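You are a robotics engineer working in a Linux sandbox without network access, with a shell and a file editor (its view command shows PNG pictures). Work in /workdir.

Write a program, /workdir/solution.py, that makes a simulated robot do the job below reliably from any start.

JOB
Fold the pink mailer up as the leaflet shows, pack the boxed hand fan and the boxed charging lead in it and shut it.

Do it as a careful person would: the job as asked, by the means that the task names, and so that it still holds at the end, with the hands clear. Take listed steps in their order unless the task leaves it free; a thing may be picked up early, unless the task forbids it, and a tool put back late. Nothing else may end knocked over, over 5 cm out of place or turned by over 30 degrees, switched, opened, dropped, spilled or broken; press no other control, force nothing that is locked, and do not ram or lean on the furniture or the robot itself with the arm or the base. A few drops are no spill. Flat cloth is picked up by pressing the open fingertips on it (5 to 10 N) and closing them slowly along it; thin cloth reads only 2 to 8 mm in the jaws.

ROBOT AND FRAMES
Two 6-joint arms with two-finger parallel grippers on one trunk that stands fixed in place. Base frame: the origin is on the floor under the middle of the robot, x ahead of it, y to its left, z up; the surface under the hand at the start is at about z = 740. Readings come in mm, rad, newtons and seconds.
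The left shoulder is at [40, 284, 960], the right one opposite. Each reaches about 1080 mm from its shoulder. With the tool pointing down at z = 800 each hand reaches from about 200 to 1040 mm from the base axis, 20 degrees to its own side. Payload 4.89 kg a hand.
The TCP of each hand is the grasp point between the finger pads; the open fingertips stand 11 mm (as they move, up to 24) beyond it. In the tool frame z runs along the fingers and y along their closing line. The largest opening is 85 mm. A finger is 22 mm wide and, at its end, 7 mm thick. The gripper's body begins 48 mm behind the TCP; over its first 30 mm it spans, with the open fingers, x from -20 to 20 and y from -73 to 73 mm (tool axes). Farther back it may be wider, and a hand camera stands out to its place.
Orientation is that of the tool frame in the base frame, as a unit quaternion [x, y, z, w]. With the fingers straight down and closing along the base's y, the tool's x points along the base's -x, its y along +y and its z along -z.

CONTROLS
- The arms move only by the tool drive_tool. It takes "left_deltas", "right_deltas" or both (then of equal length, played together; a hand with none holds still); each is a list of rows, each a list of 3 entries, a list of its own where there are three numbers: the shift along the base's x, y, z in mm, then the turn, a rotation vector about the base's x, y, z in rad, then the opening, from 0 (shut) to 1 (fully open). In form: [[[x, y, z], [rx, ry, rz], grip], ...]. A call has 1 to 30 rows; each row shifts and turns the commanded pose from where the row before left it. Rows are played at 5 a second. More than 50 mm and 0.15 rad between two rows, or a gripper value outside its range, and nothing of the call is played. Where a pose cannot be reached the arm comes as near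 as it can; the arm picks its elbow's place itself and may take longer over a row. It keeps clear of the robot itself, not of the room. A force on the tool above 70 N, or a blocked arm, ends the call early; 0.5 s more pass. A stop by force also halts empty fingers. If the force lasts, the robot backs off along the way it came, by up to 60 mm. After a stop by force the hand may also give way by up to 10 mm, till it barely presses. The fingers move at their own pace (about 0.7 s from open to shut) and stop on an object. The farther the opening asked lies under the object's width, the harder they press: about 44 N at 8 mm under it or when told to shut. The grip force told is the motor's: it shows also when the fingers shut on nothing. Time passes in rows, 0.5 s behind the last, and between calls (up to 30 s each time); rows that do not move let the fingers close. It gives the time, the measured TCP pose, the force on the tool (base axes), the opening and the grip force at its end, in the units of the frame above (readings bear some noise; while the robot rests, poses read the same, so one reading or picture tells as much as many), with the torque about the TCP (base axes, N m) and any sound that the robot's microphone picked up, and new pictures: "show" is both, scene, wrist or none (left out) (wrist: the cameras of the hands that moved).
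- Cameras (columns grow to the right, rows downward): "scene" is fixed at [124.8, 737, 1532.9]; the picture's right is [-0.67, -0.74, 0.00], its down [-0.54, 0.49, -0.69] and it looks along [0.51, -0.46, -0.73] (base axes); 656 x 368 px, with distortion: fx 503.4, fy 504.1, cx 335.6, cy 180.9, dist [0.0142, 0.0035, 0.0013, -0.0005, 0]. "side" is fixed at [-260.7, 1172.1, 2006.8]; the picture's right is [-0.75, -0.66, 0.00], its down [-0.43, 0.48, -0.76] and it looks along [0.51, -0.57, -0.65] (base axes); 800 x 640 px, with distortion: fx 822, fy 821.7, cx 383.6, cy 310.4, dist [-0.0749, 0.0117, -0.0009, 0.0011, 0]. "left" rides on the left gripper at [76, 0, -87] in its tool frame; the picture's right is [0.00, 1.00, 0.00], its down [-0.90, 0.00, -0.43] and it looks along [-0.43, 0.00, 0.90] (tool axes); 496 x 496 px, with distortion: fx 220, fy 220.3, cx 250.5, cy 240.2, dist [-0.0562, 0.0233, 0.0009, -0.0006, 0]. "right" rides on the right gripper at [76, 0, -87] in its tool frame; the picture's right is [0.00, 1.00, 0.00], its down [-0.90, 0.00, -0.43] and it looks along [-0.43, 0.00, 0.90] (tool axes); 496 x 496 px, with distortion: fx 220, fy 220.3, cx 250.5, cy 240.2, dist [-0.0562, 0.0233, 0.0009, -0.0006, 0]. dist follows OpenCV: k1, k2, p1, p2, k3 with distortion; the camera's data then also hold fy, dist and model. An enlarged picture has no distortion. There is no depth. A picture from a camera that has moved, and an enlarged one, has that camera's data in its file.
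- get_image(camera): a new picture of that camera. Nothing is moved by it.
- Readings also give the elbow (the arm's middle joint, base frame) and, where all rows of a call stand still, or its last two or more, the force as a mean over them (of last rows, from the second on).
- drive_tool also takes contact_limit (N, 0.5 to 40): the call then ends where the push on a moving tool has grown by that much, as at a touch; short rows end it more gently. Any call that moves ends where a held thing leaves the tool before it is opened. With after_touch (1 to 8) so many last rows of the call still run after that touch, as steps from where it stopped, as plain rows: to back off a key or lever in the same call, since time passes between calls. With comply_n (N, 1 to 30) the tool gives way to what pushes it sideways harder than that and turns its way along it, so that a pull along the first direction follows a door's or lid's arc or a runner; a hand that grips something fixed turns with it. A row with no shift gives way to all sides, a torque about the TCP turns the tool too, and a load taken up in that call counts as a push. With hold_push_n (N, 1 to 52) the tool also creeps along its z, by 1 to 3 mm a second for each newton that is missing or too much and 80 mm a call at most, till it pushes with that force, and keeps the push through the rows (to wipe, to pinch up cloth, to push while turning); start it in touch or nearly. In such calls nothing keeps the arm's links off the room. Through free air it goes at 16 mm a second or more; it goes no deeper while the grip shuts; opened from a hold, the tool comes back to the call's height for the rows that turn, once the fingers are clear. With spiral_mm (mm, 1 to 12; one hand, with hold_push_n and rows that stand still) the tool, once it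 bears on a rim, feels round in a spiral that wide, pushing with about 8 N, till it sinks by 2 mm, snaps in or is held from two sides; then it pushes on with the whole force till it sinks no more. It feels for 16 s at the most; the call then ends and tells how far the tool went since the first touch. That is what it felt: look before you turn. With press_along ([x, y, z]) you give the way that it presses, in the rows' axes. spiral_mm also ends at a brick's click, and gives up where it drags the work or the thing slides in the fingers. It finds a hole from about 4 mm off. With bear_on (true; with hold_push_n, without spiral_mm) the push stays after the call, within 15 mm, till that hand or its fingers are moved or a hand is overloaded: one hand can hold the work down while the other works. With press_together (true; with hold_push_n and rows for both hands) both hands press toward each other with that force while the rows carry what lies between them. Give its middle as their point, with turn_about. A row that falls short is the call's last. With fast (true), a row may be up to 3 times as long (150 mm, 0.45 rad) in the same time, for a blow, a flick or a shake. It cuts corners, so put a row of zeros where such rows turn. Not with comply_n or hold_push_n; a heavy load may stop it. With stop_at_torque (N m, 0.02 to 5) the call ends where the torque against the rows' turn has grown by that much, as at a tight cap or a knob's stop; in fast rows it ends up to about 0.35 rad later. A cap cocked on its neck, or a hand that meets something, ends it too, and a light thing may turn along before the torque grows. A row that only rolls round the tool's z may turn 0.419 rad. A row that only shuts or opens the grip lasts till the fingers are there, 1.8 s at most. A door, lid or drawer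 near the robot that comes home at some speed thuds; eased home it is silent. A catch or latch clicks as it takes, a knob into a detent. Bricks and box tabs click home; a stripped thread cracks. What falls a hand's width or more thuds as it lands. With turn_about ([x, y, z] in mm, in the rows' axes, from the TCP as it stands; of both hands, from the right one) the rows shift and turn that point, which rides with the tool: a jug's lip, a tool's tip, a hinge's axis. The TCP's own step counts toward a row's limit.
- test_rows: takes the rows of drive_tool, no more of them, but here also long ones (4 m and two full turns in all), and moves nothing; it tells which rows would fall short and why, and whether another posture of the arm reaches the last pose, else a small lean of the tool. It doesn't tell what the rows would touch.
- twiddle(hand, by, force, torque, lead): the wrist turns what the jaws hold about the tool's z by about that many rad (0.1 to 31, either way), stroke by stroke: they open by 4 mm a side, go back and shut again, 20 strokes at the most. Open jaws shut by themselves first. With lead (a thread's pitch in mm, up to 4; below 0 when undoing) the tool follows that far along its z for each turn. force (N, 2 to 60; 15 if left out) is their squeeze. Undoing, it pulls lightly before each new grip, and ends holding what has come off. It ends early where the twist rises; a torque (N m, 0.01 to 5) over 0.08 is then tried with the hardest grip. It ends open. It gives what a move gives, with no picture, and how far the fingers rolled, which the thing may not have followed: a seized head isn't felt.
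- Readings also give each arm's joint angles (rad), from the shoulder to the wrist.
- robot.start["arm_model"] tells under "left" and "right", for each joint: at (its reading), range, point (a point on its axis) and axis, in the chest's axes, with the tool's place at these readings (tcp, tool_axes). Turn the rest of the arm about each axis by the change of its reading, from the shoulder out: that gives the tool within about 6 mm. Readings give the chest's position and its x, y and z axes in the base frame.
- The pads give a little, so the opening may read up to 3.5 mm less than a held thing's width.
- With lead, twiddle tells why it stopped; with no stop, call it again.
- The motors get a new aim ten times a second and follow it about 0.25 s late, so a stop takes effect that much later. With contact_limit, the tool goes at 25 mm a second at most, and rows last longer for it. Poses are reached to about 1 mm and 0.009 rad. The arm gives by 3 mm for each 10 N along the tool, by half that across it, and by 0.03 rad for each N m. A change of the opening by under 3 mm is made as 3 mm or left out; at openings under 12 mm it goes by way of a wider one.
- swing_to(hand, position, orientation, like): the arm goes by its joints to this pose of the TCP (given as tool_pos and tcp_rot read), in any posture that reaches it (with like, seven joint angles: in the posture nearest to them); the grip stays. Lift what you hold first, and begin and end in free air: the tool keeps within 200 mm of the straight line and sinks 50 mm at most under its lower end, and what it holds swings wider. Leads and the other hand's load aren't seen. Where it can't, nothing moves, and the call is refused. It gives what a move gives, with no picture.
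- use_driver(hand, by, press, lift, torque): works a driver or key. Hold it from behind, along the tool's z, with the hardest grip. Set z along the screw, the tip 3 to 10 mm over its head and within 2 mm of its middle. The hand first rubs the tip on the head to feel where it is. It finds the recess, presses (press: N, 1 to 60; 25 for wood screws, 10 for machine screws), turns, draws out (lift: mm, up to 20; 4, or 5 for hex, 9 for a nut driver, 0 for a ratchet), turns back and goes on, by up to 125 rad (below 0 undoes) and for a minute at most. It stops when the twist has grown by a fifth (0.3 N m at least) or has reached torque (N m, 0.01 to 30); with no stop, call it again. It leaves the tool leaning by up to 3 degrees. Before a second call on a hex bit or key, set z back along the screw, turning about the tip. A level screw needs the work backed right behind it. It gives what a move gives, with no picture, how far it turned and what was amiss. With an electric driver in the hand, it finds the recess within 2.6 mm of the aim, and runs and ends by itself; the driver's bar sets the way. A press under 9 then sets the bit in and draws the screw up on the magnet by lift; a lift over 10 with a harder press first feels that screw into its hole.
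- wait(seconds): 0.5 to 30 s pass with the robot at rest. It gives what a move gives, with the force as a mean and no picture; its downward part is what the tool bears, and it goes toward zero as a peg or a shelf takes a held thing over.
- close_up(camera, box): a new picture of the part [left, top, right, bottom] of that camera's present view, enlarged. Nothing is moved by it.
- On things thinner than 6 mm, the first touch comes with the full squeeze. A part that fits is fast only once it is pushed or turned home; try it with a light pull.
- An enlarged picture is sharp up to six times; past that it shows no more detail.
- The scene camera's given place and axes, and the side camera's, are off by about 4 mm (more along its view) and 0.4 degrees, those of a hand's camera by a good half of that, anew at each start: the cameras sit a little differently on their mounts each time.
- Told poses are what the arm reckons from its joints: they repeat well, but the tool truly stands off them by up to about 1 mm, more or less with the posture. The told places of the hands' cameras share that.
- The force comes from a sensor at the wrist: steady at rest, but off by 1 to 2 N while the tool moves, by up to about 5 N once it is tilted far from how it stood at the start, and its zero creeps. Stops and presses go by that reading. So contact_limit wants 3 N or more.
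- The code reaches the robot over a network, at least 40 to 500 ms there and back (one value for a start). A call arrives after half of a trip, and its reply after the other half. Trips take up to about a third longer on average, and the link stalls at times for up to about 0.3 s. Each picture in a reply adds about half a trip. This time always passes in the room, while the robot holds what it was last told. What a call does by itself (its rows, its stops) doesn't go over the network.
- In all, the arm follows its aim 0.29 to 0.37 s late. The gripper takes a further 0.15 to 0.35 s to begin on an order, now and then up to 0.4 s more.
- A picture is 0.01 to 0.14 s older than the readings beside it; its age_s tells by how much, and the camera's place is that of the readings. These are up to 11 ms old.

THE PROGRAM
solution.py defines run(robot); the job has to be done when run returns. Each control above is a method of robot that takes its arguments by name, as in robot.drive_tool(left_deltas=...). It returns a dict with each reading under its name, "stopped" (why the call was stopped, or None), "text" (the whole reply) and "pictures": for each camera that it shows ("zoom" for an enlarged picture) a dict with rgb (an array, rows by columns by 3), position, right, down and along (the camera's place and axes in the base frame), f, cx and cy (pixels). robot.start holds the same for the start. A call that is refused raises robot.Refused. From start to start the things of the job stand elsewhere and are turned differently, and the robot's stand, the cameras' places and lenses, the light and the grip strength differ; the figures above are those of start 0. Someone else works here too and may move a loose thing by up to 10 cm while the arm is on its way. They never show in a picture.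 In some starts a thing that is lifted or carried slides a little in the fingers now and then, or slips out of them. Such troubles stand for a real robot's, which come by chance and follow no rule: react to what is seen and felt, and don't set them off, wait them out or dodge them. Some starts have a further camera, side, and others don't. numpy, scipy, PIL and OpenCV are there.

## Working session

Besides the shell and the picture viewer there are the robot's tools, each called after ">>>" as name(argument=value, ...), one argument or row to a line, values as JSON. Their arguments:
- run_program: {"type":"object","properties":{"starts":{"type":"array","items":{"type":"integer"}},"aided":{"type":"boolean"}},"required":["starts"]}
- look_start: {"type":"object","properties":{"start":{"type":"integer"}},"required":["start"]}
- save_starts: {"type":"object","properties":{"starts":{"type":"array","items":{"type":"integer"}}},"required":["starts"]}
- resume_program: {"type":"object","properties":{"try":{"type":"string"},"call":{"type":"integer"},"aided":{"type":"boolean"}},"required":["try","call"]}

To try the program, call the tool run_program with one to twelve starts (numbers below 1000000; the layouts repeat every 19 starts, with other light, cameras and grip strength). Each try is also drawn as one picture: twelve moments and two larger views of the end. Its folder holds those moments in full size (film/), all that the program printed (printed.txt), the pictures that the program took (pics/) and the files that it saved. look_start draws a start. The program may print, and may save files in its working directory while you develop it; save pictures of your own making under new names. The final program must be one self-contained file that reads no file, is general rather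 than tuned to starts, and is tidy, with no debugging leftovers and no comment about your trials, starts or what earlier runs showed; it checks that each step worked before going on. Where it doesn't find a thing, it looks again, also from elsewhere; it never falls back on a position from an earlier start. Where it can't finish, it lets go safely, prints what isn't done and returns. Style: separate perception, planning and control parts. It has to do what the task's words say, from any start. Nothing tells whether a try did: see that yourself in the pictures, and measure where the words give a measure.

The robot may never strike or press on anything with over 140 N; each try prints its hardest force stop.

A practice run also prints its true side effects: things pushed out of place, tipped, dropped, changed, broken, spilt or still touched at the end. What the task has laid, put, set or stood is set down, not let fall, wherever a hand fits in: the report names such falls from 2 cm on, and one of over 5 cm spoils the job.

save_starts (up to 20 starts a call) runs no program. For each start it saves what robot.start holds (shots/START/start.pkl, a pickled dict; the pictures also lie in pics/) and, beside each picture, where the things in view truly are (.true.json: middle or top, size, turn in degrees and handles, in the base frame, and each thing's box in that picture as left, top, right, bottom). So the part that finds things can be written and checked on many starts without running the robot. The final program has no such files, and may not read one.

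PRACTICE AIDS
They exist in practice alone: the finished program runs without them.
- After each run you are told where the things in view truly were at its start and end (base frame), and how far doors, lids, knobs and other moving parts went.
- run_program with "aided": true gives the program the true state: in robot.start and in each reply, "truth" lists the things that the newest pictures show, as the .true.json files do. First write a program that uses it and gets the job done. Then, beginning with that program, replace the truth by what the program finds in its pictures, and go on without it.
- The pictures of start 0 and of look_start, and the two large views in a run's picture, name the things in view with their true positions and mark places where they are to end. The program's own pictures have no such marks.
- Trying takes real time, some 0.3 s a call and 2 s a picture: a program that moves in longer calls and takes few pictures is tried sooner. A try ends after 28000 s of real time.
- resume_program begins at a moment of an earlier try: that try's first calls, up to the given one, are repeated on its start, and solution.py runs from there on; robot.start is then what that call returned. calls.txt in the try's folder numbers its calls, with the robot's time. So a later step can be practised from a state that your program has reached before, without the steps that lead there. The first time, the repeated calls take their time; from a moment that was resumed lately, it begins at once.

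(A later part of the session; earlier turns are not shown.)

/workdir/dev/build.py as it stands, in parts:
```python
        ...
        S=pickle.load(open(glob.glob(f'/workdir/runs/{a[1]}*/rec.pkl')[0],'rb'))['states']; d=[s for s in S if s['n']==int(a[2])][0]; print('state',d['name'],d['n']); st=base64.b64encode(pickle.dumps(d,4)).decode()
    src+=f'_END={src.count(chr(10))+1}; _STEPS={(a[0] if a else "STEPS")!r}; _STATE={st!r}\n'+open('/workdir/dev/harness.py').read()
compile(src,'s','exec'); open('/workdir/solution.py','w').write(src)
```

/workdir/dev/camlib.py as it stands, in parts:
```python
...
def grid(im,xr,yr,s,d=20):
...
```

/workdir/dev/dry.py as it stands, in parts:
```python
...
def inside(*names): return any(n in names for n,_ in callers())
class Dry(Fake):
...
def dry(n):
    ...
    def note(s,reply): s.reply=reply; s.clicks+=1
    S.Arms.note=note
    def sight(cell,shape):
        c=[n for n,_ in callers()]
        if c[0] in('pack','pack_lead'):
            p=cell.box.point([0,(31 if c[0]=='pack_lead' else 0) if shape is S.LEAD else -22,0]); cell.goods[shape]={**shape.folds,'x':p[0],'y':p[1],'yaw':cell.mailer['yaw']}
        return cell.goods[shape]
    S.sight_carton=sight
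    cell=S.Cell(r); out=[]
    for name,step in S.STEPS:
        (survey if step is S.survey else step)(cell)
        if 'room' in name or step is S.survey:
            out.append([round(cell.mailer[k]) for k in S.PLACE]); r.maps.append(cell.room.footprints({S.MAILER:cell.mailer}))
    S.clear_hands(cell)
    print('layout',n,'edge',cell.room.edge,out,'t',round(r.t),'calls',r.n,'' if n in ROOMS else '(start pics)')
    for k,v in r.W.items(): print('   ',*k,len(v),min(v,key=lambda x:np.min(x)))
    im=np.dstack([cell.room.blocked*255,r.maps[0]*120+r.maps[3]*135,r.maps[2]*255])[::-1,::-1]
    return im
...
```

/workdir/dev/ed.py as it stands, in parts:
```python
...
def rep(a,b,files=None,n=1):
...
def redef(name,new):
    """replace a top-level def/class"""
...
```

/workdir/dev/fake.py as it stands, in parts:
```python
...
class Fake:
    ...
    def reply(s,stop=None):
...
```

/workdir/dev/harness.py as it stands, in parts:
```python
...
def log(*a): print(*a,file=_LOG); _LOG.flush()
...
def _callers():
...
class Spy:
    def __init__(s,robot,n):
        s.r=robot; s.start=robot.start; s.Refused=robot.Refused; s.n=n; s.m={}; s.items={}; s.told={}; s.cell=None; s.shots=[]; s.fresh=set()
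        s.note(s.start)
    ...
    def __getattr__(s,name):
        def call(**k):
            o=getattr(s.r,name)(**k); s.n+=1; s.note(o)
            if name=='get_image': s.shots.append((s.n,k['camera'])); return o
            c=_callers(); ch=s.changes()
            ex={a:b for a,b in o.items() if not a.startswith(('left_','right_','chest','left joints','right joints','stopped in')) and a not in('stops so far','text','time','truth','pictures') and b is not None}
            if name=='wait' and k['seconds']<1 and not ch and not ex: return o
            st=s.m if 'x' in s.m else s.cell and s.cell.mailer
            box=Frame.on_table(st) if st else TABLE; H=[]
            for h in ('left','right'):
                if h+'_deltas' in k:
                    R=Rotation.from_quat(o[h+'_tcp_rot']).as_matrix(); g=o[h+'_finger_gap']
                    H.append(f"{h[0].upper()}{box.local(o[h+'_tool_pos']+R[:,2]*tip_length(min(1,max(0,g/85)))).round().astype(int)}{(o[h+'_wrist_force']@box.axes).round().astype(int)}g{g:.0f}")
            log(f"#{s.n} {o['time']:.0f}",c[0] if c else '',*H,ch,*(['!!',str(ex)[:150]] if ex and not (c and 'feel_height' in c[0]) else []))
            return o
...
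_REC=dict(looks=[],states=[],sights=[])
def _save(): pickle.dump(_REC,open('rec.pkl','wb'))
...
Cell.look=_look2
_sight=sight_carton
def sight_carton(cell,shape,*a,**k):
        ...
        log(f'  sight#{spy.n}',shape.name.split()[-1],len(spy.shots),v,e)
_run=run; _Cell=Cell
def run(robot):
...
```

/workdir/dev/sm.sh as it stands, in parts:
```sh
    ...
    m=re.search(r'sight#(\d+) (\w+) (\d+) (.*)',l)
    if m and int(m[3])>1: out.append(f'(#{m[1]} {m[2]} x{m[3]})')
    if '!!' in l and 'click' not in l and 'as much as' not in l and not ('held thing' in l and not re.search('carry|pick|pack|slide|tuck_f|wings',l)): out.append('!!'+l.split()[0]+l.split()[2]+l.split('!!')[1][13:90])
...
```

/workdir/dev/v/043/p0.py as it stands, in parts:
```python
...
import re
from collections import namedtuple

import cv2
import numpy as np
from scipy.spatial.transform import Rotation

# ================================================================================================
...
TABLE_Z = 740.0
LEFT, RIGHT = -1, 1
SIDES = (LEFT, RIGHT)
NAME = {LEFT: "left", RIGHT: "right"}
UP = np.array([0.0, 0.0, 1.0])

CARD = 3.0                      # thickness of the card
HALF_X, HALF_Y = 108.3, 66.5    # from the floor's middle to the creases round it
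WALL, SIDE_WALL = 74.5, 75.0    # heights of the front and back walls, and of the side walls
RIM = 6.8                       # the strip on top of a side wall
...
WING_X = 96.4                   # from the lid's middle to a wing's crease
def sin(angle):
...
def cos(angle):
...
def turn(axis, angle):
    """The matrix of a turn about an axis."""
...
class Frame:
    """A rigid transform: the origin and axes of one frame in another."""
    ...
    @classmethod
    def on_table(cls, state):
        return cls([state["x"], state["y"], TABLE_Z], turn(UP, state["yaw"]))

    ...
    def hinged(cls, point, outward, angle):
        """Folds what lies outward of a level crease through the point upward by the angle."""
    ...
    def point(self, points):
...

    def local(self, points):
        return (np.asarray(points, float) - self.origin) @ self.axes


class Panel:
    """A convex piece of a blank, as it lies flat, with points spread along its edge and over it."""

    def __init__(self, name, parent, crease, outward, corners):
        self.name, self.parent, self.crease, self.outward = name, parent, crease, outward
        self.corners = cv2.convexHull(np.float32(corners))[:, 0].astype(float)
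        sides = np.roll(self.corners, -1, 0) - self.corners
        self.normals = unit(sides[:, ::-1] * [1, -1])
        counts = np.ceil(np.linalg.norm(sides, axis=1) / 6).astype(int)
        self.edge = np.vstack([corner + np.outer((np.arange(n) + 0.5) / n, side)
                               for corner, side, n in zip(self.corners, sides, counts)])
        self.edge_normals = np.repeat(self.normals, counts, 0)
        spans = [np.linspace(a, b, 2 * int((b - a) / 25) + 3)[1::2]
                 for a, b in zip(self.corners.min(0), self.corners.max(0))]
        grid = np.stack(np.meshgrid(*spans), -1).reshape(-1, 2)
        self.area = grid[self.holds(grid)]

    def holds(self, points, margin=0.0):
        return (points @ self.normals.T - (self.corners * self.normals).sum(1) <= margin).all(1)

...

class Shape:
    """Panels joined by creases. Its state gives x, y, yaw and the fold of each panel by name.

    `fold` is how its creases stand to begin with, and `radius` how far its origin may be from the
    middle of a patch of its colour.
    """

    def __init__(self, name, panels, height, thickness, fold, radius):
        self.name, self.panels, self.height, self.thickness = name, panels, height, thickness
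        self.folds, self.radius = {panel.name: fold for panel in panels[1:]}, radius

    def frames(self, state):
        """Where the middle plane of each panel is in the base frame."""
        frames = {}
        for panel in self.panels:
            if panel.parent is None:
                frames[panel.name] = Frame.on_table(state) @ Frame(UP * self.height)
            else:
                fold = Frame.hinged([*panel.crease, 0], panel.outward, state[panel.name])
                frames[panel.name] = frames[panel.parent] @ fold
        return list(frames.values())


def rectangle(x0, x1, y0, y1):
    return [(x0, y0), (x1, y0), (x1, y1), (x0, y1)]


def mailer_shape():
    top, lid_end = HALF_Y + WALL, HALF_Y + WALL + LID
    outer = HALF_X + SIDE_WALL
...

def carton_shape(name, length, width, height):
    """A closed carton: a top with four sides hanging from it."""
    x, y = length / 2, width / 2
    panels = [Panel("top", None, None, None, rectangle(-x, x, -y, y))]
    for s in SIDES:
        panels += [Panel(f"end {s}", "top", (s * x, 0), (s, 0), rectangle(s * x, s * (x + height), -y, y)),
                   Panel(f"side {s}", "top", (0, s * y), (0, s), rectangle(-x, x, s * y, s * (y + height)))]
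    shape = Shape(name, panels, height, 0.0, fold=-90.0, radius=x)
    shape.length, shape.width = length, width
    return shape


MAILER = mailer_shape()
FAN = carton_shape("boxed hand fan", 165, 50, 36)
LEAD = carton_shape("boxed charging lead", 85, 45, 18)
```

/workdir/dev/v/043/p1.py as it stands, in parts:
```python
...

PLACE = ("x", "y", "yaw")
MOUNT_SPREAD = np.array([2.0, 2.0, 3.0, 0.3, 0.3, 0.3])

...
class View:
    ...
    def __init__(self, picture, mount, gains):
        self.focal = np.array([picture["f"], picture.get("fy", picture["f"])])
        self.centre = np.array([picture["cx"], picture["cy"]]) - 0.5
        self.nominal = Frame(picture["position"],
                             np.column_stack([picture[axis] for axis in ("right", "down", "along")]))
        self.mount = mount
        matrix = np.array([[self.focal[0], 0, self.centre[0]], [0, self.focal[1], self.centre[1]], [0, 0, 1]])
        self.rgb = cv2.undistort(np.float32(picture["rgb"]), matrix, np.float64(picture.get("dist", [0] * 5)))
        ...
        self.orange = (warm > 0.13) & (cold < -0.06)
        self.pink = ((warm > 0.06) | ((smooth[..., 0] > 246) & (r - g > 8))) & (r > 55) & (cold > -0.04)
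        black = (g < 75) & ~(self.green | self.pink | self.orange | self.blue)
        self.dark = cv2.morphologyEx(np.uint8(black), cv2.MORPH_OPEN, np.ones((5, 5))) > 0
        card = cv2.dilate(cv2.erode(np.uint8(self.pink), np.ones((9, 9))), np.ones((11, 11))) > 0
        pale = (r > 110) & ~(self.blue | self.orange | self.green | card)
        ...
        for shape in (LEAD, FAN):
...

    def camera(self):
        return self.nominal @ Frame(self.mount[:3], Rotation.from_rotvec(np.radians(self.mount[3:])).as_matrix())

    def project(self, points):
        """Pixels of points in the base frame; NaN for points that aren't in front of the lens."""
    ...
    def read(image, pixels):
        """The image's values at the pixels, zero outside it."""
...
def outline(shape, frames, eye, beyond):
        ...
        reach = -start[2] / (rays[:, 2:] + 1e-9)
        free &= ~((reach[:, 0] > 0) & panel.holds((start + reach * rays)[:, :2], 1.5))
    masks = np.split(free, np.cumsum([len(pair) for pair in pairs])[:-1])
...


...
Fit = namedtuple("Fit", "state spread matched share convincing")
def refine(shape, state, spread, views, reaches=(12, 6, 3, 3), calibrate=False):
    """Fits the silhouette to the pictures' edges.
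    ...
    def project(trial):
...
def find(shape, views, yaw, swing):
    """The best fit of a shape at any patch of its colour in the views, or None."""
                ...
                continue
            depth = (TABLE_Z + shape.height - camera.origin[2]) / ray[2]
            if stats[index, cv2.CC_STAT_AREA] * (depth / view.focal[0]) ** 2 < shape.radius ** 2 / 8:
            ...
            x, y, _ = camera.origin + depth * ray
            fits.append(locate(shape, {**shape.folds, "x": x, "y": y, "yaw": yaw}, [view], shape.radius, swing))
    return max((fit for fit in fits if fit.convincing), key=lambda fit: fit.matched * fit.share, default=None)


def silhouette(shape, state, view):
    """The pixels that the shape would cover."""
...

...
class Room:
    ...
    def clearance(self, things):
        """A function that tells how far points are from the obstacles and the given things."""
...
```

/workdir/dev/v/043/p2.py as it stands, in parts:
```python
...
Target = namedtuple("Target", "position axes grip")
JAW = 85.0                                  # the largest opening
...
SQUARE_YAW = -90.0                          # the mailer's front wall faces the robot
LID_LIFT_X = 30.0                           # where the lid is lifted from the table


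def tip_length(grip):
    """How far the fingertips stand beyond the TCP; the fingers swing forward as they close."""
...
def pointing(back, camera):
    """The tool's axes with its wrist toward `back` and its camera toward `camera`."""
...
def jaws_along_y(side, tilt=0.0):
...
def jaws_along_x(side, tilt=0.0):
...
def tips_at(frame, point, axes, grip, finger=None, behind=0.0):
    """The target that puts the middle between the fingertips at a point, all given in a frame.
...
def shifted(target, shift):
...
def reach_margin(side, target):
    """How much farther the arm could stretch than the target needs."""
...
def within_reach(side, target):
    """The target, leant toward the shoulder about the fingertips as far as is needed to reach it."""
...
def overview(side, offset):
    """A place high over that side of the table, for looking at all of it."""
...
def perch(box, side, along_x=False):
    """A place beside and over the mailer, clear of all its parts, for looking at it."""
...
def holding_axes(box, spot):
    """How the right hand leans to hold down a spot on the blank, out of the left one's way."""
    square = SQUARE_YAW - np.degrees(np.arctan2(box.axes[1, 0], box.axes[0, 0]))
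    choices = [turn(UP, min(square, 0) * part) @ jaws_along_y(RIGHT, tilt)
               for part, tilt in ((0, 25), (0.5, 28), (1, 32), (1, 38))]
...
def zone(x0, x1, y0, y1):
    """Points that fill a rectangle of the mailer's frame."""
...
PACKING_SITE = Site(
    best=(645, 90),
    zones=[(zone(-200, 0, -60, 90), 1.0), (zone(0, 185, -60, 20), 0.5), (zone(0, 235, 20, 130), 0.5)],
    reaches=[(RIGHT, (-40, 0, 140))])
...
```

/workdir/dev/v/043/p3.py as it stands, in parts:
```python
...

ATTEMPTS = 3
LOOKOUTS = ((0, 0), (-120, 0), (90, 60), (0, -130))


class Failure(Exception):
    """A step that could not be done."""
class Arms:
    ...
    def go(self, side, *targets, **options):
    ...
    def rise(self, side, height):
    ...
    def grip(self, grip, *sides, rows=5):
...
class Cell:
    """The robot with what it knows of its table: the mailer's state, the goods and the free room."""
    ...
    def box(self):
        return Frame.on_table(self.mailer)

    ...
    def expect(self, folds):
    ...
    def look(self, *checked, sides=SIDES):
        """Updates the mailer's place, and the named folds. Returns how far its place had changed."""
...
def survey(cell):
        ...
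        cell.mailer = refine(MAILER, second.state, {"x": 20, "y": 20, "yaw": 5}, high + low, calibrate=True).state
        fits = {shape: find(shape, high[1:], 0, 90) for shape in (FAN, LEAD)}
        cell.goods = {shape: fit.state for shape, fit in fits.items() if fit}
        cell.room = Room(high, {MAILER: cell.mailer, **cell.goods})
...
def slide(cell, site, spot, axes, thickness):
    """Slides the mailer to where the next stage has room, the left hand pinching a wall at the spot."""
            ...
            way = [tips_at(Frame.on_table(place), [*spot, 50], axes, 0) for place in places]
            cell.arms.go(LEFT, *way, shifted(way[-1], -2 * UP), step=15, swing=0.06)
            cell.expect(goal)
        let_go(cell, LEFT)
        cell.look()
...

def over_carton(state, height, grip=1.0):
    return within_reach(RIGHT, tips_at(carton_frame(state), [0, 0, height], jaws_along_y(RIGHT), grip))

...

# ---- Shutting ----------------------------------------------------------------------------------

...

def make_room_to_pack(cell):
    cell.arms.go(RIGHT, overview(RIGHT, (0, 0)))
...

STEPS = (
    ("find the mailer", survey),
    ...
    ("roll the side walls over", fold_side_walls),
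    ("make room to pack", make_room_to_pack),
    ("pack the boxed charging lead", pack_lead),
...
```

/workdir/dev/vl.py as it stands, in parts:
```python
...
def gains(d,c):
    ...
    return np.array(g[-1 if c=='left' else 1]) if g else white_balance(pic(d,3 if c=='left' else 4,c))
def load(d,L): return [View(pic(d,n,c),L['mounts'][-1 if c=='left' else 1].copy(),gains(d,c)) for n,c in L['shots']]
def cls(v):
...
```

View /workdir/pics/a.png

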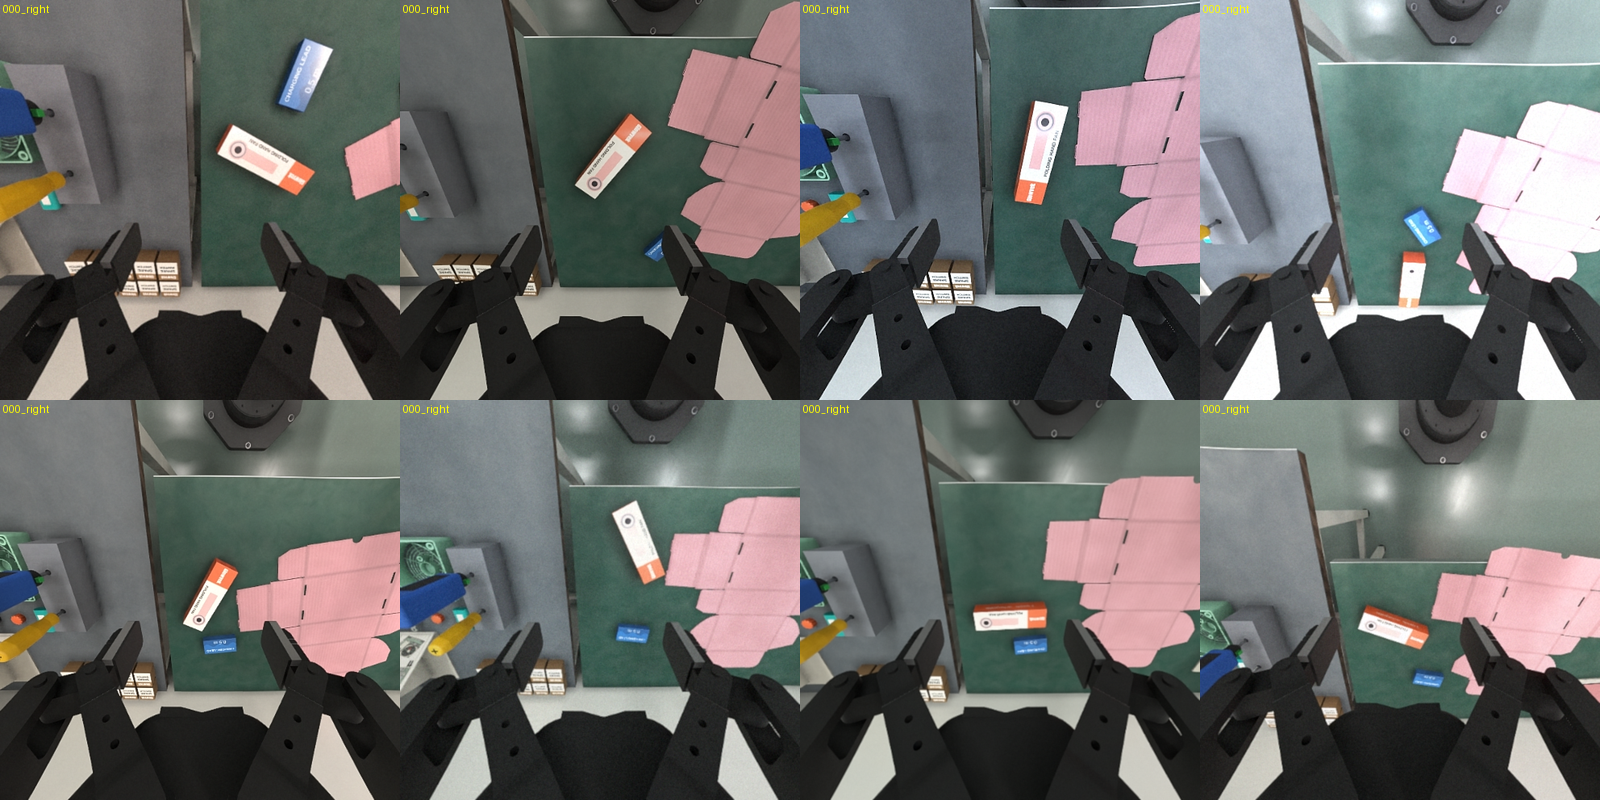

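```bash
cd /workdir/dev; python3 - <<'E'
from ed import *
import re
# ---- models
rep('''    def on_table(cls, state):
        return cls([state["x"], state["y"], TABLE_Z], turn(UP, state["yaw"]))''','''    def of(cls, state):
        """The frame of a thing; what its state doesn't name is as for a thing flat on the table."""
        x, y, z, *angles = (state.get(name, 0.0) for name in POSE)
        return cls([x, y, TABLE_Z + z], Rotation.from_euler("ZYX", angles, degrees=True).as_matrix())''')
for f in glob.glob('f/p*.py')+['harness.py','dry.py']:
    s=open(f).read(); open(f,'w').write(s.replace('Frame.on_table','Frame.of'))
rep('''UP = np.array([0.0, 0.0, 1.0])
''','''UP = np.array([0.0, 0.0, 1.0])
PLACE = ("x", "y", "yaw")
POSE = ("x", "y", "z", "yaw", "pitch", "roll")
''')
rep('''PLACE = ("x", "y", "yaw")
MOUNT''','MOUNT')
rep('''    def local(self, points):
        return (np.asarray(points, float) - self.origin) @ self.axes
''','''    def local(self, points):
        return (np.asarray(points, float) - self.origin) @ self.axes

    def inverse(self):
        return Frame(self.local([0, 0, 0]), self.axes.T)

    @property
    def yaw(self):
        return np.degrees(np.arctan2(-self.axes[0, 1], self.axes[1, 1]))
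''')
rep('''        self.area = grid[self.holds(grid)]

    def holds(self, points, margin=0.0):
        return (points @ self.normals.T - (self.corners * self.normals).sum(1) <= margin).all(1)''','''        self.area = grid[self.outside(grid) <= 0]

    def outside(self, points):
        """How far points in its plane are outside its edge; negative within it."""
        return (points @ self.normals.T - (self.corners * self.normals).sum(1)).max(1)''')
rep("panel.holds((start + reach * rays)[:, :2], 1.5))","(panel.outside((start + reach * rays)[:, :2]) < 1.5))")
redef('Shape','''
class Shape:
    """Panels joined by creases. Its state gives its pose and the fold of each panel by name.

    The first panel lies `height` above its origin. `rest` is its state to begin with, without its
    place, and `radius` how far its origin may be from the middle of a patch of its colour.
    """

    def __init__(self, name, panels, height, thickness, fold, radius):
        self.name, self.panels, self.height, self.thickness = name, panels, height, thickness
        self.rest, self.radius = {panel.name: fold for panel in panels[1:]}, radius

    def frames(self, state):
        """Where the middle plane of each panel is in the base frame."""
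        frames = {}
        for panel in self.panels:
            if panel.parent is None:
                frames[panel.name] = Frame.of(state) @ Frame(UP * self.height)
            else:
                fold = Frame.hinged([*panel.crease, 0], panel.outward, state[panel.name])
                frames[panel.name] = frames[panel.parent] @ fold
        return list(frames.values())

    def distance(self, frames, points):
        """How near the nearest of the points is to its panels."""
        parts = ((panel, frame.local(points)) for panel, frame in zip(self.panels, frames))
        return min(np.hypot(panel.outside(local[:, :2]).clip(0), local[:, 2]).min()
                   for panel, local in parts) - self.thickness / 2
''')
redef('carton_shape','''
class Carton(Shape):
    """A closed carton, with its origin in its middle."""

    def __init__(self, name, length, width, height):
        x, y = length / 2, width / 2
        panels = [Panel("top", None, None, None, rectangle(-x, x, -y, y))]
        for s, side in NAME.items():
            panels += [Panel(f"{side} end", "top", (s * x, 0), (s, 0), rectangle(s * x, s * (x + height), -y, y)),
                       Panel(f"{side} side", "top", (0, s * y), (0, s), rectangle(-x, x, s * y, s * (y + height)))]
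        panels.append(Panel("bottom", "right side", (0, y + height), (0, 1),
                            rectangle(-x, x, y + height, y + height + width)))
        super().__init__(name, panels, height / 2, 0.0, fold=-90.0, radius=x)
        self.rest.update(z=height / 2, pitch=0.0, roll=0.0)
        self.size = np.array([length, width, height], float)

    def corners(self, state):
        return Frame.of(state).point(self.size / 2 * list(product(SIDES, repeat=3)))
''')
rep('carton_shape(','Carton(',n=2)
rep('from collections import namedtuple\n','from collections import namedtuple\nfrom itertools import product\n')
# ---- perception
rep('''        self.pink = ((warm > 0.06) | ((smooth[..., 0] > 246) & (r - g > 8))) & (r > 55) & (cold > -0.04)
''','''        self.pink = (cold > -0.04) & np.select([smooth[..., 0] > 246, r > 55, r > 35],
                                               [r - g > 8, warm > 0.06, warm > 0.18], False)
''')
s=open('f/p1.py').read(); a=s.index('        card = cv2.dilate'); b=s.index('    def camera(self)')
open('f/p1.py','w').write(s[:a]+'''        self.pale = (r > 110) & ~(self.blue | self.orange | self.green)
        self.mark = {MAILER: self.pink, LEAD: self.blue, FAN: self.orange}
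        self.colour = {MAILER: self.pink}

    def tell_cartons(self, mailer):
        """Marks each carton's pixels: its own colour, and the pale print and glare that join it."""
        card = self.pink & (cv2.dilate(silhouette(MAILER, mailer, self), np.ones((15, 15))) > 0)
        for carton in (LEAD, FAN):
            mask = np.uint8(self.mark[carton] | self.pale & ~card)
            labels = cv2.connectedComponents(cv2.morphologyEx(mask, cv2.MORPH_CLOSE, np.ones((5, 5))))[1]
            marked = cv2.erode(np.uint8(self.mark[carton]), np.ones((3, 3))) > 0
            self.colour[carton] = ndimage.binary_fill_holes(np.isin(labels, labels[marked]))
        return self

'''+s[b:])
rep('import numpy as np\n','import numpy as np\nfrom scipy import ndimage\n')
rep("depth = (TABLE_Z + shape.height - camera.origin[2]) / ray[2]","depth = (TABLE_Z + 2 * shape.height - camera.origin[2]) / ray[2]")
rep("{**shape.folds, ","{**shape.rest, ")
rep('''def silhouette(''','''def locate_tumbled(carton, middle, views):
    """The fit of a carton near a point, where it may lie on any face or lean on something.

    Random poses climb toward the one that covers most of its colour in both of two views.
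    """
    random = np.random.default_rng(0)
    normals = np.repeat(np.vstack([np.eye(3), -np.eye(3)]), 60, 0)
    points = np.where(normals, normals, random.uniform(-1, 1, normals.shape)) * carton.size / 2
    evidence = [view.evidence(carton) for view in views]

    def score(poses):
        axes = Rotation.from_euler("ZYX", poses[:, 3:], degrees=True).as_matrix().swapaxes(1, 2)
        resting = np.abs(axes[..., 2]) @ carton.size / 2
        poses[:, 2] = poses[:, 2].clip(resting, resting + SIDE_WALL + CARD)
        surface = points @ axes + poses[:, None, :3] + UP * TABLE_Z
        sums = []
        for view, image in zip(views, evidence):
            rays = view.camera().origin - surface
            sizes = (normals / carton.size @ axes * rays).sum(2).clip(0) / np.linalg.norm(rays, axis=2) ** 3
            sums.append((sizes * view.read(image, view.project(surface))).sum(1))
        return np.mean(sums, 0) + np.min(sums, 0)

    poses = random.uniform(-1, 1, (4000, 6)) * [110, 110, 60, 90, 60, 0] + [*middle[:2], 0, 0, 0, 0]
    poses[::2, 4], poses[::3, 5] = 0, 90
    scores = np.concatenate([score(part) for part in np.split(poses, 10)])
    for count, step in ((80, 12), (40, 6), (20, 3)):
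        best = np.argsort(-scores)[:count]
        poses, scores = poses[best], scores[best]
        for _ in range(60):
            trials = poses + random.normal(0, step, poses.shape) * (random.random(poses.shape) < 0.5)
            results = score(trials)
            better = results > scores
            poses[better], scores[better] = trials[better], results[better]
    fits = [refine(carton, {**carton.rest, **dict(zip(POSE, pose))}, dict.fromkeys(POSE, 15), views, (8, 4, 3))
            for pose in poses[np.argsort(-scores)[:12]]]
    return max(fits, key=lambda fit: fit.matched * fit.share)


def silhouette(''')
# ---- planning
rep('''    square = SQUARE_YAW - np.degrees(np.arctan2(box.axes[1, 0], box.axes[0, 0]))
    choices = [turn(UP, min(square, 0) * part)''','''    choices = [turn(UP, min(SQUARE_YAW - box.yaw, 0) * part)''')
redef('carton_frame','''
def round_the_lid(box, start, end):
    """Targets that take the right hand from one place to another without meeting the open lid."""
    places = box.local([start.position, end.position])
    if places[:, 1].max() < 5 or places[:, 1].min() > LID_ROOM[1] or places[:, 0].min() > LID_ROOM[0] - 5:
        return [end]
    wide = [shifted(target, box.axes[:, 0] * max(0, LID_ROOM[0] + 30 - place[0]))
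            for target, place in zip((start, end), places)]
    return [within_reach(RIGHT, target) for target in wide] + [end]


def viewpoints(box, middle):
    """Two targets for the right hand from which its camera sees a carton, in the open mailer or not."""
    x, y, _ = box.local(middle)
    if x < LID_ROOM[0] and y < LID_ROOM[1] + 20:
        x, y = (x - 30, -15) if x < HALF_X else (x, min(y, -15)) if y < 60 else (LID_ROOM[0], y)
    return [within_reach(RIGHT, tips_at(box, [x, y, 170], axes, 1))
            for axes in (jaws_along_x(RIGHT), jaws_along_y(RIGHT))]


def extent(box, carton, state):
    """The least and greatest X, Y and Z of a carton in the mailer's frame."""
    corners = box.local(carton.corners(state))
    return corners.min(0), corners.max(0)


def is_stowed(box, carton, state):
    """Whether a carton lies in the mailer, clear of where the lid, its wings and its tuck flap go."""
    low, high = extent(box, carton, state)
    return max(-low[0], high[0]) < WING_X - 3 and -58 < low[1] and high[1] < HALF_Y + 4 and high[2] < WALL - 8


def hand_points(grip):
    """Points on the outside of the fingers, their knuckles and the camera, in the tool's frame."""
    gap = JAW / 2 * grip
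    bends = [(gap, 0), (gap + 7, 0), (gap + 13, 6), (gap + 13, 40), (gap + 30, 47), (61 + 7 * grip, 87 + 12 * grip)]
    profile = np.vstack([np.linspace(a, b, int(np.hypot(*np.subtract(a, b)) / 3) + 2) for a, b in zip(bends, bends[1:])])
    fingers = [(x, s * y, tip_length(grip) - back) for x in (-12, 12) for s in SIDES for y, back in profile]
    return np.array(fingers + [(x, 0, -83) for x in range(-54, 97, 4)])


# A way to take a carton. `seat` is the frame under the carton once the fingers have squared it up,
# `tool` the tool's frame in that one, `opening` the grip to come with and `lean` the tool's tilt
# along the carton.
Grasp = namedtuple("Grasp", "seat tool width opening lean")


def holding(grasp, seat, grip=0):
    """The target that puts a held carton on a seat."""
    frame = seat @ grasp.tool
    return Target(frame.origin, frame.axes, grip)


def plan_grasp(carton, state, height, obstacles):
    """The plainest grasp of a carton's sides that is clear of the obstacles and in reach, or None.

    The fingertips go down to that height above its underside.
    """
    pose = Frame.of(state)
    across = 1 + np.abs(pose.axes[2, 1:]).argmin()
    y, z = pose.axes[:, across], pose.axes[:, 3 - across]
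    y, z = y * np.sign(y @ [cos(20), -sin(20), 0]), z * np.sign(z @ [0, -0.2, 1])
    seat = Frame(pose.origin - z * carton.size[3 - across] / 2, np.column_stack([np.cross(y, z), y, z]))
    width = carton.size[across]
    frames = {shape: shape.frames(where) for shape, where in obstacles.items()}
    choices = product(range(-60, 61, 15), range(-24, 25, 6), (0, -20, 20), (0, 4), (0, 0.5, 0.8))
    for lean, tilt, along, higher, narrower in sorted(choices, key=lambda c: np.abs(c) @ [1, 1.2, 0.7, 1, 5]):
        tips = np.array([along, 0, height + higher])
        squared = seat @ Frame(tips, turn([1, 0, 0], tilt)) @ Frame(-tips)
        tool = Frame(*tips_at(Frame(), tips, jaws_along_y(RIGHT, lean), width / JAW)[:2])
        grasp = Grasp(squared, tool, width, 1 - narrower * (1 - width / JAW), lean)
        target = holding(grasp, squared)
        points = (squared @ tool).point(hand_points(grasp.opening))
        if (target.axes[2, 2] < -cos(48) and points[:, 2].min() > TABLE_Z and reach_margin(RIGHT, target) > 8
                and all(shape.distance(frames[shape], points) > 1.5 for shape in frames)):
            return grasp
    return None
''')
rep('''LID_LIFT_X = 30.0                           # where the lid is lifted from the table
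''','''LID_LIFT_X = 30.0                           # where the lid is lifted from the table
LID_ROOM = (250.0, 200.0)                   # a hand beyond this X or this Y is clear of the open lid
''')
rep('''    points = Frame.of(state).local(points)
    return points[points''','''    points = Frame.of(state).local(points)
    return points[points''')
# ---- control
rep('''        fits = {shape: find(shape, high[1:], 0, 90) for shape in (FAN, LEAD)}
        cell.goods = {shape: fit.state for shape, fit in fits.items() if fit}''','''        fits = {carton: find(carton, [high[1].tell_cartons(cell.mailer)], 0, 90) for carton in (FAN, LEAD)}
        cell.goods = {carton: fit.state for carton, fit in fits.items() if fit}''')
rep('''            cell.arms.go(LEFT, *way, shifted(way[-1], -2 * UP), step=15, swing=0.06)
            cell.expect(goal)
''','''            cell.arms.go(LEFT, *way, shifted(way[-1], -2 * UP), step=15, swing=0.06, carrying=True)
            box = Frame(*cell.arms.aim[LEFT][:2]) @ Frame(*way[0][:2]).inverse() @ cell.box
            cell.expect(dict(zip(PLACE, (*box.origin[:2], box.yaw))))
''')
s=open('f/p3.py').read(); a=s.index('def over_carton'); b=s.index('# ---- Shutting')
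open('f/p3.py','w').write(s[:a]+'''def travel(cell, target, **options):
    """Takes the right hand to a target, round the open lid."""
    return cell.arms.go(RIGHT, *round_the_lid(cell.box, cell.arms.aim[RIGHT], target), **options)


def carton_views(cell, *sides):
    return [view.tell_cartons(cell.mailer) for view in cell.views(*sides)]


def sight_carton(cell, carton):
    """Looks for a carton from high up."""
    for offset in LOOKOUTS:
        travel(cell, overview(RIGHT, offset))
        fit = find(carton, carton_views(cell, RIGHT), 0, 90) or find(carton, carton_views(cell, LEFT), 0, 90)
        if fit:
            cell.goods[carton] = fit.state
            return
    raise Failure(f"the {carton.name} was not found")


def inspect_carton(cell, carton):
    """Finds out how a carton lies, by looking at it from two sides. Returns its state."""
    for _ in range(ATTEMPTS + 1):
        middle, views = Frame.of(cell.goods[carton]).origin, []
        for target in viewpoints(cell.box, middle):
            travel(cell, target)
            views += carton_views(cell, RIGHT)
        fit = locate_tumbled(carton, middle, views)
        if fit.convincing:
            cell.goods[carton] = fit.state
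            return fit.state
        sight_carton(cell, carton)
    raise Failure(f"the {carton.name} can't be made out in the pictures")


def pick_up(cell, carton, grasp):
    """Grips a carton, if it still lies where it did, and lifts it. Returns whether it came along."""
    arms, state = cell.arms, cell.goods[carton]
    target = holding(grasp, grasp.seat, grasp.opening)
    near = shifted(target, -25 * target.axes[:, 2])
    travel(cell, upright_over(near, 100))
    fit = refine(carton, state, dict.fromkeys(PLACE, 2), carton_views(cell, RIGHT), (4, 3))
    if not fit.convincing or np.abs(carton.corners(fit.state) - carton.corners(state)).max() > 8:
        return False
    arms.go(RIGHT, shifted(near, UP * 25))
    if not arms.go(RIGHT, near, target, contact_limit=8):
        return False
    arms.grip(0, RIGHT, rows=7)
    x, y, _ = grasp.seat.origin
    seat = Frame.of({"x": x, "y": y, "z": CARRY_HEIGHT, "yaw": grasp.seat.yaw})
    x, y, _ = cell.box.local(seat.origin)
    if abs(x) < HALF_X and abs(y) < HALF_Y:
        seat = cell.box @ Frame([x, -8, CARRY_HEIGHT])
    return carry(cell, carton, within_reach(RIGHT, holding(grasp, seat)), step=20)


def carry(cell, carton, *targets, **options):
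    """Moves the carton in the right hand, noting where it gets to. Returns whether it is still held."""
    arms = cell.arms
    gap = arms.gap(RIGHT)
    if gap < carton.size.min() - 4:
        return False
    arms.go(RIGHT, *targets, carrying=True, **options)
    cell.goods[carton] = {**cell.goods[carton], **dict(zip("xy", arms.aim[RIGHT].position))}
    return "held thing" not in str(arms.reply["stopped"]) and arms.gap(RIGHT) > gap - 4


def put_in(cell, carton, grasp, descent):
    """Lowers the held carton into the mailer through (Y, Z, tilt). Returns whether it got to the floor."""
    def over_floor(x, y, z, tilt=0.0):
        return holding(grasp, cell.box @ Frame([x, y, z], turn([1, 0, 0], -tilt)))

    entry = over_floor(np.clip(cell.box.local(grasp.seat.origin)[0], 0, 280), -15, CARRY_HEIGHT)
    if not carry(cell, carton, *round_the_lid(cell.box, cell.arms.aim[RIGHT], entry)):
        return False
    cell.look(sides=(LEFT,))
    way = [over_floor(0, *point) for point in descent]
    return (carry(cell, carton, over_floor(0, -8, CARRY_HEIGHT), way[0])
            and carry(cell, carton, *way[1:], step=5, contact_limit=5)
            and cell.arms.aim[RIGHT].position[2] - way[-1].position[2] < 18)


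def put_aside(cell, carton, grasp):
    """Sets the held carton down flat beside the mailer, to be taken afresh."""
    others = {shape: state for shape, state in cell.goods.items() if shape is not carton}
    seat = spare_seat(cell.box, carton, cell.room.edge, cell.room.clearance(others))
    high, low, down = (holding(grasp, seat @ Frame(UP * z)) for z in (CARRY_HEIGHT, 40, -5))
    lifted = shifted(cell.arms.aim[RIGHT], UP * (high.position - cell.arms.aim[RIGHT].position))
    if carry(cell, carton, lifted, *round_the_lid(cell.box, lifted, high), low):
        carry(cell, carton, down, step=5, contact_limit=5)


def release(cell, grasp):
    """Opens the right hand just enough, and takes it up."""
    arms = cell.arms
    arms.grip(min(1, max(arms.aim[RIGHT].grip, max(arms.gap(RIGHT), grasp.width) / JAW + 0.12)), RIGHT, rows=6)
    near = shifted(arms.aim[RIGHT], -25 * arms.aim[RIGHT].axes[:, 2])
    arms.go(RIGHT, within_reach(RIGHT, near), upright_over(near, 80))


def pack(cell, carton, height, descent):
    """Puts a carton into the mailer. One that slips, even into the mailer, is taken again and set down."""
    set_down = False
    for _ in range(4 * ATTEMPTS):
        cell.look(sides=(LEFT,))
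        state = inspect_carton(cell, carton)
        others = {shape: where for shape, where in cell.goods.items() if shape is not carton}
        stowed = is_stowed(cell.box, carton, state)
        if stowed and set_down:
            return
        grasp = plan_grasp(carton, state, height, {MAILER: cell.mailer, **others})
        if grasp is None:
            if stowed:
                return
            make_room_to_pack(cell)
            continue
        held = pick_up(cell, carton, grasp)
        set_down = held and abs(grasp.lean) < 20 and put_in(cell, carton, grasp, descent)
        if held and not set_down:
            put_aside(cell, carton, grasp)
        release(cell, grasp)
    raise Failure(f"the {carton.name} could not be put into the mailer")


def make_room_to_pack(cell):
    travel(cell, overview(RIGHT, LOOKOUTS[0]))
    slide(cell, PACKING_SITE, (-HALF_X + RIM / 2, -15), jaws_along_x(LEFT), RIM + CARD)
    cell.arms.go(LEFT, perch(cell.box, LEFT, along_x=True))


def find_goods(cell):
    for carton in (LEAD, FAN):
        sight_carton(cell, carton)
    make_room_to_pack(cell)


def pack_lead(cell):
    """Sets the lead down in the middle of the mailer and pushes it toward the back wall."""
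    def push(y, z):
        return tips_at(cell.box, [np.clip((low[0] + high[0]) / 2, -25, 25), y, z], jaws_along_x(RIGHT), 0.6)

    pack(cell, LEAD, 4, [(0, 88, 0), (0, 0, 0)])
    for _ in range(ATTEMPTS + 1):
        low, high = extent(cell.box, LEAD, cell.goods[LEAD])
        if low[1] > 7:
            return
        start = np.clip(low[1] - 19, -51, -15)
        cell.arms.go(RIGHT, push(-15, 130), push(start, 90))
        if cell.arms.go(RIGHT, push(start, 8), contact_limit=6):
            cell.arms.go(RIGHT, push(1, 8), step=10)
        cell.arms.go(RIGHT, push(-12, 25), push(-15, 100))
        cell.look(sides=(LEFT,))
        inspect_carton(cell, LEAD)
    raise Failure("the boxed charging lead leaves no room for the fan")


def pack_fan(cell):
    """Sets the fan down in front of the lead, tilted so that the fingers clear the front wall."""
    pack(cell, FAN, 20, [(-5, 85, 0), (-16, 34, 12), (-20, 26, 12), (-20, 5, 12)])


'''+s[b:])
s=open('f/p3.py').read(); a=s.rindex('def make_room_to_pack'); b=s.index('STEPS = (')
open('f/p3.py','w').write(s[:a]+s[b:].replace('("make room to pack", make_room_to_pack)','("find the goods", find_goods)'))
rep('''def viewpoints(''','''def upright_over(target, height):
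    """The right hand upright, that far above a target and at least clear of the mailer's walls."""
    position = target.position + UP * height
    position[2] = np.clip(position[2], TABLE_Z + 130, TABLE_Z + 190)
    return within_reach(RIGHT, Target(position, pointing(UP, np.cross(target.axes[:, 1], -UP)), target.grip))


def spare_seat(box, carton, edge, clearance):
    """A free place on the table for a carton, to the right of the mailer."""
    x, y, _ = carton.size / 2
    points = zone(-x, x, -y - 30, y + 30)

    def room(seat):
        return min(30, clearance(seat.point(points)).min(), seat.origin[0] - edge - y)

    return max((box @ Frame([out, back, 0]) for out in (280, 330, 380) for back in (0, 60, -60, 120)), key=room)


def viewpoints(''')
# ---- dev
H=['harness.py']
s=open('harness.py').read(); a=s.index('_sight=sight_carton'); b=s.index('_run=run')
open('harness.py','w').write(s[:a]+'''def _sighted(f):
  def g(cell,shape,*a,**k):
    spy=cell.robot; first=len(spy.all); before=cell.goods.get(shape); t0=_time.process_time()
    try: return f(cell,shape,*a,**k)
    finally:
        st=cell.goods.get(shape); t=spy.items.get(shape.name); _REC['sights'].append(dict(shots=spy.all[first:],by=f.__name__,before=before,shape=shape.name,after=st,truth=t,mailer=dict(cell.mailer),mounts={a:b.copy() for a,b in cell.mounts.items()})); _save()
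        F=[x for x in _fits if x.state is st]
        if st: log(f'  sight#{spy.n}',shape.name.split()[-1],f.__name__[0]+str(len(spy.all)-first),cell.box.local(Frame.of(st).origin),np.array([(st['yaw']-cell.mailer['yaw']+90)%180-90,st['pitch'],st['roll']]),t and Frame.of(st).origin-t['centre'],*[f'n{x.matched} s{x.share:.2f}' for x in F],f'{_time.process_time()-t0:.1f}s')
  return g
sight_carton=_sighted(sight_carton); inspect_carton=_sighted(inspect_carton)
_DROPS=[]; _carry=carry
def carry(cell,carton,*targets,**k):
    if _DROPS and _DROPS[0][0] is carton and len(targets)==2 and 'put_in' in _callers()[0] and not k and abs(cell.box.local(targets[0].position)[0])<40 and cell.arms.gap(RIGHT)>14:
        _,x,y=_DROPS.pop(0); log('== test drop',x,y,f'after #{cell.robot.n}')
        if _carry(cell,carton,shifted(targets[0],cell.box.axes@[x,y,0])): cell.arms.grip(1,RIGHT); cell.arms.rise(RIGHT,60); cell.arms.grip(0,RIGHT)
        return False
    return _carry(cell,carton,*targets,**k)
def drops(*d): return (('drops',lambda cell:_DROPS.extend(d)),)
'''+s[b:])
rep("s.shots=[]; ","s.shots=[]; s.all=[]; ",H); rep("s.shots.append((s.n,k['camera']));","s.shots.append((s.n,k['camera'])); s.all.append(s.shots[-1]);",H)
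D=['dry.py']
s=open('dry.py').read().replace('shape.folds','shape.rest'); a=s.index('    def sight('); b=s.index('    cell=S.Cell(r)')
open('dry.py','w').write(s[:a]+'''    S.carton_views=lambda *a:[]
    S.find=lambda shape,*a:S.Fit(r.cell.goods[shape],0,0,0,True)
    S.refine=lambda shape,state,*a,**k:S.Fit(state,0,0,0,True)
    def tumbled(shape,middle,views):
        cell=r.cell; st=cell.goods[shape]
        if np.abs(cell.box.local(middle)[:2]).max()<60:
            p=cell.box.point([0,(0 if inside('pack') else 33) if shape is S.LEAD else -22,0]); st={**shape.rest,'x':p[0],'y':p[1],'yaw':cell.mailer['yaw']}
        return S.Fit(st,0,0,0,True)
    S.locate_tumbled=tumbled
'''+s[b:].replace("'room' in name or","'room' in name or 'goods' in name or"))
rep("gains(d,c)) for n,c","gains(d,c)).tell_cartons(L.get('mailer') or L['after']) for n,c",['vl.py'])
E
sed -i "s/m=re.search(r'sight#(\\\\d+) (\\\\w+) (\\\\d+) (.\*)',l)/m=re.search(r'sight#(\\\\d+) (\\\\w+) (\\\\w+) (.*)',l)/; s/if m and int(m\[3\])>1:/if m and m[3] not in('s1','i2'):/" sm.sh; grep sight sm.sh
python3 dry.py 3 4 10 11 13 17 | grep -v -e fold_ears -e lock_side -e wing -e shut_lid -e slide
```

```text
    m=re.search(r'sight#(\d+) (\w+) (\w+) (.*)',l)Traceback (most recent call last):
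  File "/workdir/dev/dry.py", line 85, in <module>
    ims=[dry(int(a)) for a in sys.argv[1:]]
         ~~~^^^^^^^^
  File "/workdir/dev/dry.py", line 76, in dry
    (survey if step is S.survey else step)(cell)
    ~~~~~~~~~~~~~~~~~~~~~~~~~~~~~~~~~~~~~~^^^^^^
  File "/tmp/solution.py", line 1474, in pack_lead
    pack(cell, LEAD, 4, [(0, 88, 0), (0, 0, 0)])
    ~~~~^^^^^^^^^^^^^^^^^^^^^^^^^^^^^^^^^^^^^^^^
  File "/tmp/solution.py", line 1449, in pack
    held = pick_up(cell, carton, grasp)
  File "/tmp/solution.py", line 1382, in pick_up
    seat = Frame.of({"x": x, "y": y, "z": CARRY_HEIGHT, "yaw": grasp.seat.yaw})
                                          ^^^^^^^^^^^^
NameError: name 'CARRY_HEIGHT' is not defined
```

```bash
cd /workdir/dev; python3 - <<'E'
from ed import *
rep('ATTEMPTS = 3\n','ATTEMPTS = 3\nCARRY_HEIGHT = 100.0\n')
E
python3 dry.py 3 4 10 11 13 17 | grep -v -e fold_ears -e lock_side -e wing -e shut_lid -e slide
```

```text
layout 3 edge 455.0 [[589, 142, -85], [605, 190, -90], [645, 90, -90]] t 503 calls 229 
    right reach pick_up:1378 pack:1450 1 6
    right arm-box carry:1396 put_in:1412 8 45
    right arm-box release:1429 pack:1454 6 45
    right body-box release:1429 pack:1454 6 4
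    right arm-box release:1431 pack:1454 1 45
    right body-box release:1431 pack:1454 1 3
layout 4 edge 560.0 [[674, 67, -86], [612, 195, -90], [647, 90, -90]] t 500 calls 229 
    right arm-box carry:1396 put_in:1412 8 45
    right arm-box release:1429 pack:1454 6 45
    right body-box release:1429 pack:1454 6 4
    right arm-box release:1431 pack:1454 1 45
    right body-box release:1431 pack:1454 1 3
layout 10 edge 555.0 [[670, 133, -98], [607, 175, -90], [647, 100, -90]] t 496 calls 229 (start pics)
    right arm-box carry:1396 put_in:1412 8 45
    right arm-box release:1429 pack:1454 6 45
    right body-box release:1429 pack:1454 6 4
    right arm-box release:1431 pack:1454 1 45
    right body-box release:1431 pack:1454 1 3
layout 11 edge 505.0 [[691, 200, -64], [570, 330, -90], [675, 190, -90]] t 500 calls 229 
    right arm-box carry:1396 put_in:1412 8 45
    right arm-box release:1429 pack:1454 6 45
    right body-box release:1429 pack:1454 6 4
    right arm-box release:1431 pack:1454 1 45
    right body-box release:1431 pack:1454 1 3
layout 13 edge 415.0 [[641, 87, -121], [565, 140, -90], [645, 90, -90]] t 498 calls 229 
    right arm-box carry:1396 put_in:1412 8 45
    right arm-box release:1429 pack:1454 6 45
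    right body-box release:1429 pack:1454 6 4
    right arm-box release:1431 pack:1454 1 45
    right body-box release:1431 pack:1454 1 3
layout 17 edge 510.0 [[629, 231, -106], [570, 260, -90], [645, 125, -90]] t 496 calls 229 (start pics)
    right arm-box carry:1396 put_in:1412 8 45
    right arm-box release:1429 pack:1454 6 45
    right body-box release:1429 pack:1454 6 4
    right arm-box release:1431 pack:1454 1 45
    right body-box release:1431 pack:1454 1 3
```

```bash
cd /workdir/dev; sed -i "s/if m and int(m\[3\])>1:/if m and m[3] not in('s1','i2'):/" sm.sh; python3 build.py "drops((LEAD,120,0),(LEAD,90,0),(LEAD,30,0),(FAN,160,0),(FAN,80,0),(FAN,25,0),(FAN,118,0))+STEPS[6:9]" 043_start4 206
```

```text
state make room to pack 206
```

>>> resume_program(
  try="043_start4",
  call=206,
  aided=true,
)

```text
start 4: the program ran to its end; ended at 856 s after 265 calls; force stops 0; side effects: none; picture: runs/044_start4/film.png
truly, at the start (base frame, mm): pink mailer middle [674.0, 67.0, 741.0], turned -86.0 degrees; boxed hand fan middle [914.0, -215.0, 758.0], turned -177.0 degrees; pink mailer inside top [678.0, 67.0, 743.0], turned -86.0 degrees; boxed charging lead middle [673.0, -284.0, 749.0], turned 114.0 degrees; pink mailer left wall top middle [661.0, 253.0, 741.0], turned to 0.0 degrees (shut 90.0, open 0.0); pink mailer left outer wall middle [664.0, 213.0, 741.0], turned to -0.0 degrees (shut 90.0, open 0.0); pink mailer left inner wall middle [658.0, 294.0, 741.0], turned to 0.0 degrees (shut 90.0, open 0.0); pink mailer left back ear middle [767.0, 209.0, 741.0], turned to 0.0 degrees (shut 90.0, open 0.0); pink mailer left front ear middle [562.0, 195.0, 741.0], turned to -0.0 degrees (shut 90.0, open 0.0); pink mailer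 right front ear middle [581.0, -75.0, 741.0], turned to -0.0 degrees (shut 90.0, open 0.0); pink mailer right inner wall middle [690.0, -159.0, 741.0], turned to 0.0 degrees (shut 90.0, open 0.0); pink mailer right wall top middle [687.0, -119.0, 741.0], turned to 0.0 degrees (shut 90.0, open 0.0); pink mailer right outer wall middle [684.0, -79.0, 741.0], turned to -0.0 degrees (shut 90.0, open 0.0); pink mailer back wall middle [778.0, 74.0, 741.0], turned to -0.0 degrees (shut 90.0, open 0.0); pink mailer front wall middle [571.0, 60.0, 741.0], turned to 0.0 degrees (shut 90.0, open 0.0); pink mailer left lid wing middle [872.0, 207.0, 741.0], turned to 0.0 degrees (shut 90.0, open 0.0)
truly, at the end (base frame, mm): pink mailer middle [646.0, 91.0, 741.0], turned -90.0 degrees; boxed hand fan middle [629.0, 91.0, 761.0], turned -91.0 degrees; pink mailer inside top [650.0, 91.0, 743.0], turned -90.0 degrees; boxed charging lead middle [686.0, 94.0, 752.0], turned 91.0 degrees; pink mailer tuck flap middle [737.0, 90.0, 978.0], turned to 12.6 degrees (shut 90.0, open 0.0); pink mailer lid middle [726.0, 90.0, 880.0], turned to -10.1 degrees (shut 90.0, open 0.0); pink mailer left lid wing middle [727.0, 216.0, 881.0], turned to 0.1 degrees (shut 90.0, open 0.0); pink mailer left wall top middle [647.0, 196.0, 817.0], turned to 89.5 degrees (shut 90.0, open 0.0); pink mailer right lid wing middle [725.0, -35.0, 881.0], turned to 0.3 degrees (shut 90.0, open 0.0); pink mailer right wall top middle [645.0, -14.0, 817.0], turned to 86.6 degrees (shut 90.0, open 0.0); pink mailer front wall middle [579.0, 92.0, 779.0], turned to 89.4 degrees (shut 90.0, open 0.0); pink mailer left inner wall middle [647.0, 192.0, 780.0], turned to 89.9 degrees (shut 90.0, open 0.0);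 pink mailer left outer wall middle [647.0, 200.0, 779.0], turned to 89.6 degrees (shut 90.0, open 0.0); pink mailer left front ear middle [610.0, 196.0, 778.0], turned to 89.6 degrees (shut 90.0, open 0.0); pink mailer left back ear middle [683.0, 196.0, 778.0], turned to 89.6 degrees (shut 90.0, open 0.0); pink mailer back wall middle [713.0, 91.0, 779.0], turned to 89.1 degrees (shut 90.0, open 0.0)
truly, parts that move: pink mailer left wall top turns from 90 (shut) to 0 (open) degrees: 0 at the start, -0.8 to 99.5 on the way, 89.5 at the end; pink mailer left outer wall turns from 90 (shut) to 0 (open) degrees: -0 at the start, -0.9 to 90.3 on the way, 89.6 at the end; pink mailer left inner wall turns from 90 (shut) to 0 (open) degrees: 0 at the start, 0 to 99.9 on the way, 89.9 at the end; pink mailer left back ear turns from 90 (shut) to 0 (open) degrees: 0 at the start, -38.3 to 152.1 on the way, 89.6 at the end; pink mailer left front ear turns from 90 (shut) to 0 (open) degrees: -0 at the start, -37.3 to 156.4 on the way, 89.6 at the end; pink mailer right front ear turns from 90 (shut) to 0 (open) degrees: -0 at the start, -37.3 to 152.5 on the way, 89.6 at the end; pink mailer right inner wall turns from 90 (shut) to 0 (open) degrees: 0 at the start, 0 to 109.6 on the way, 92.8 at the end; pink mailer right wall top turns from 90 (shut) to 0 (open) degrees: 0 at the start, -0.9 to 99 on the way, 86.6 at the end
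The mailer is folded, packed and shut.
```

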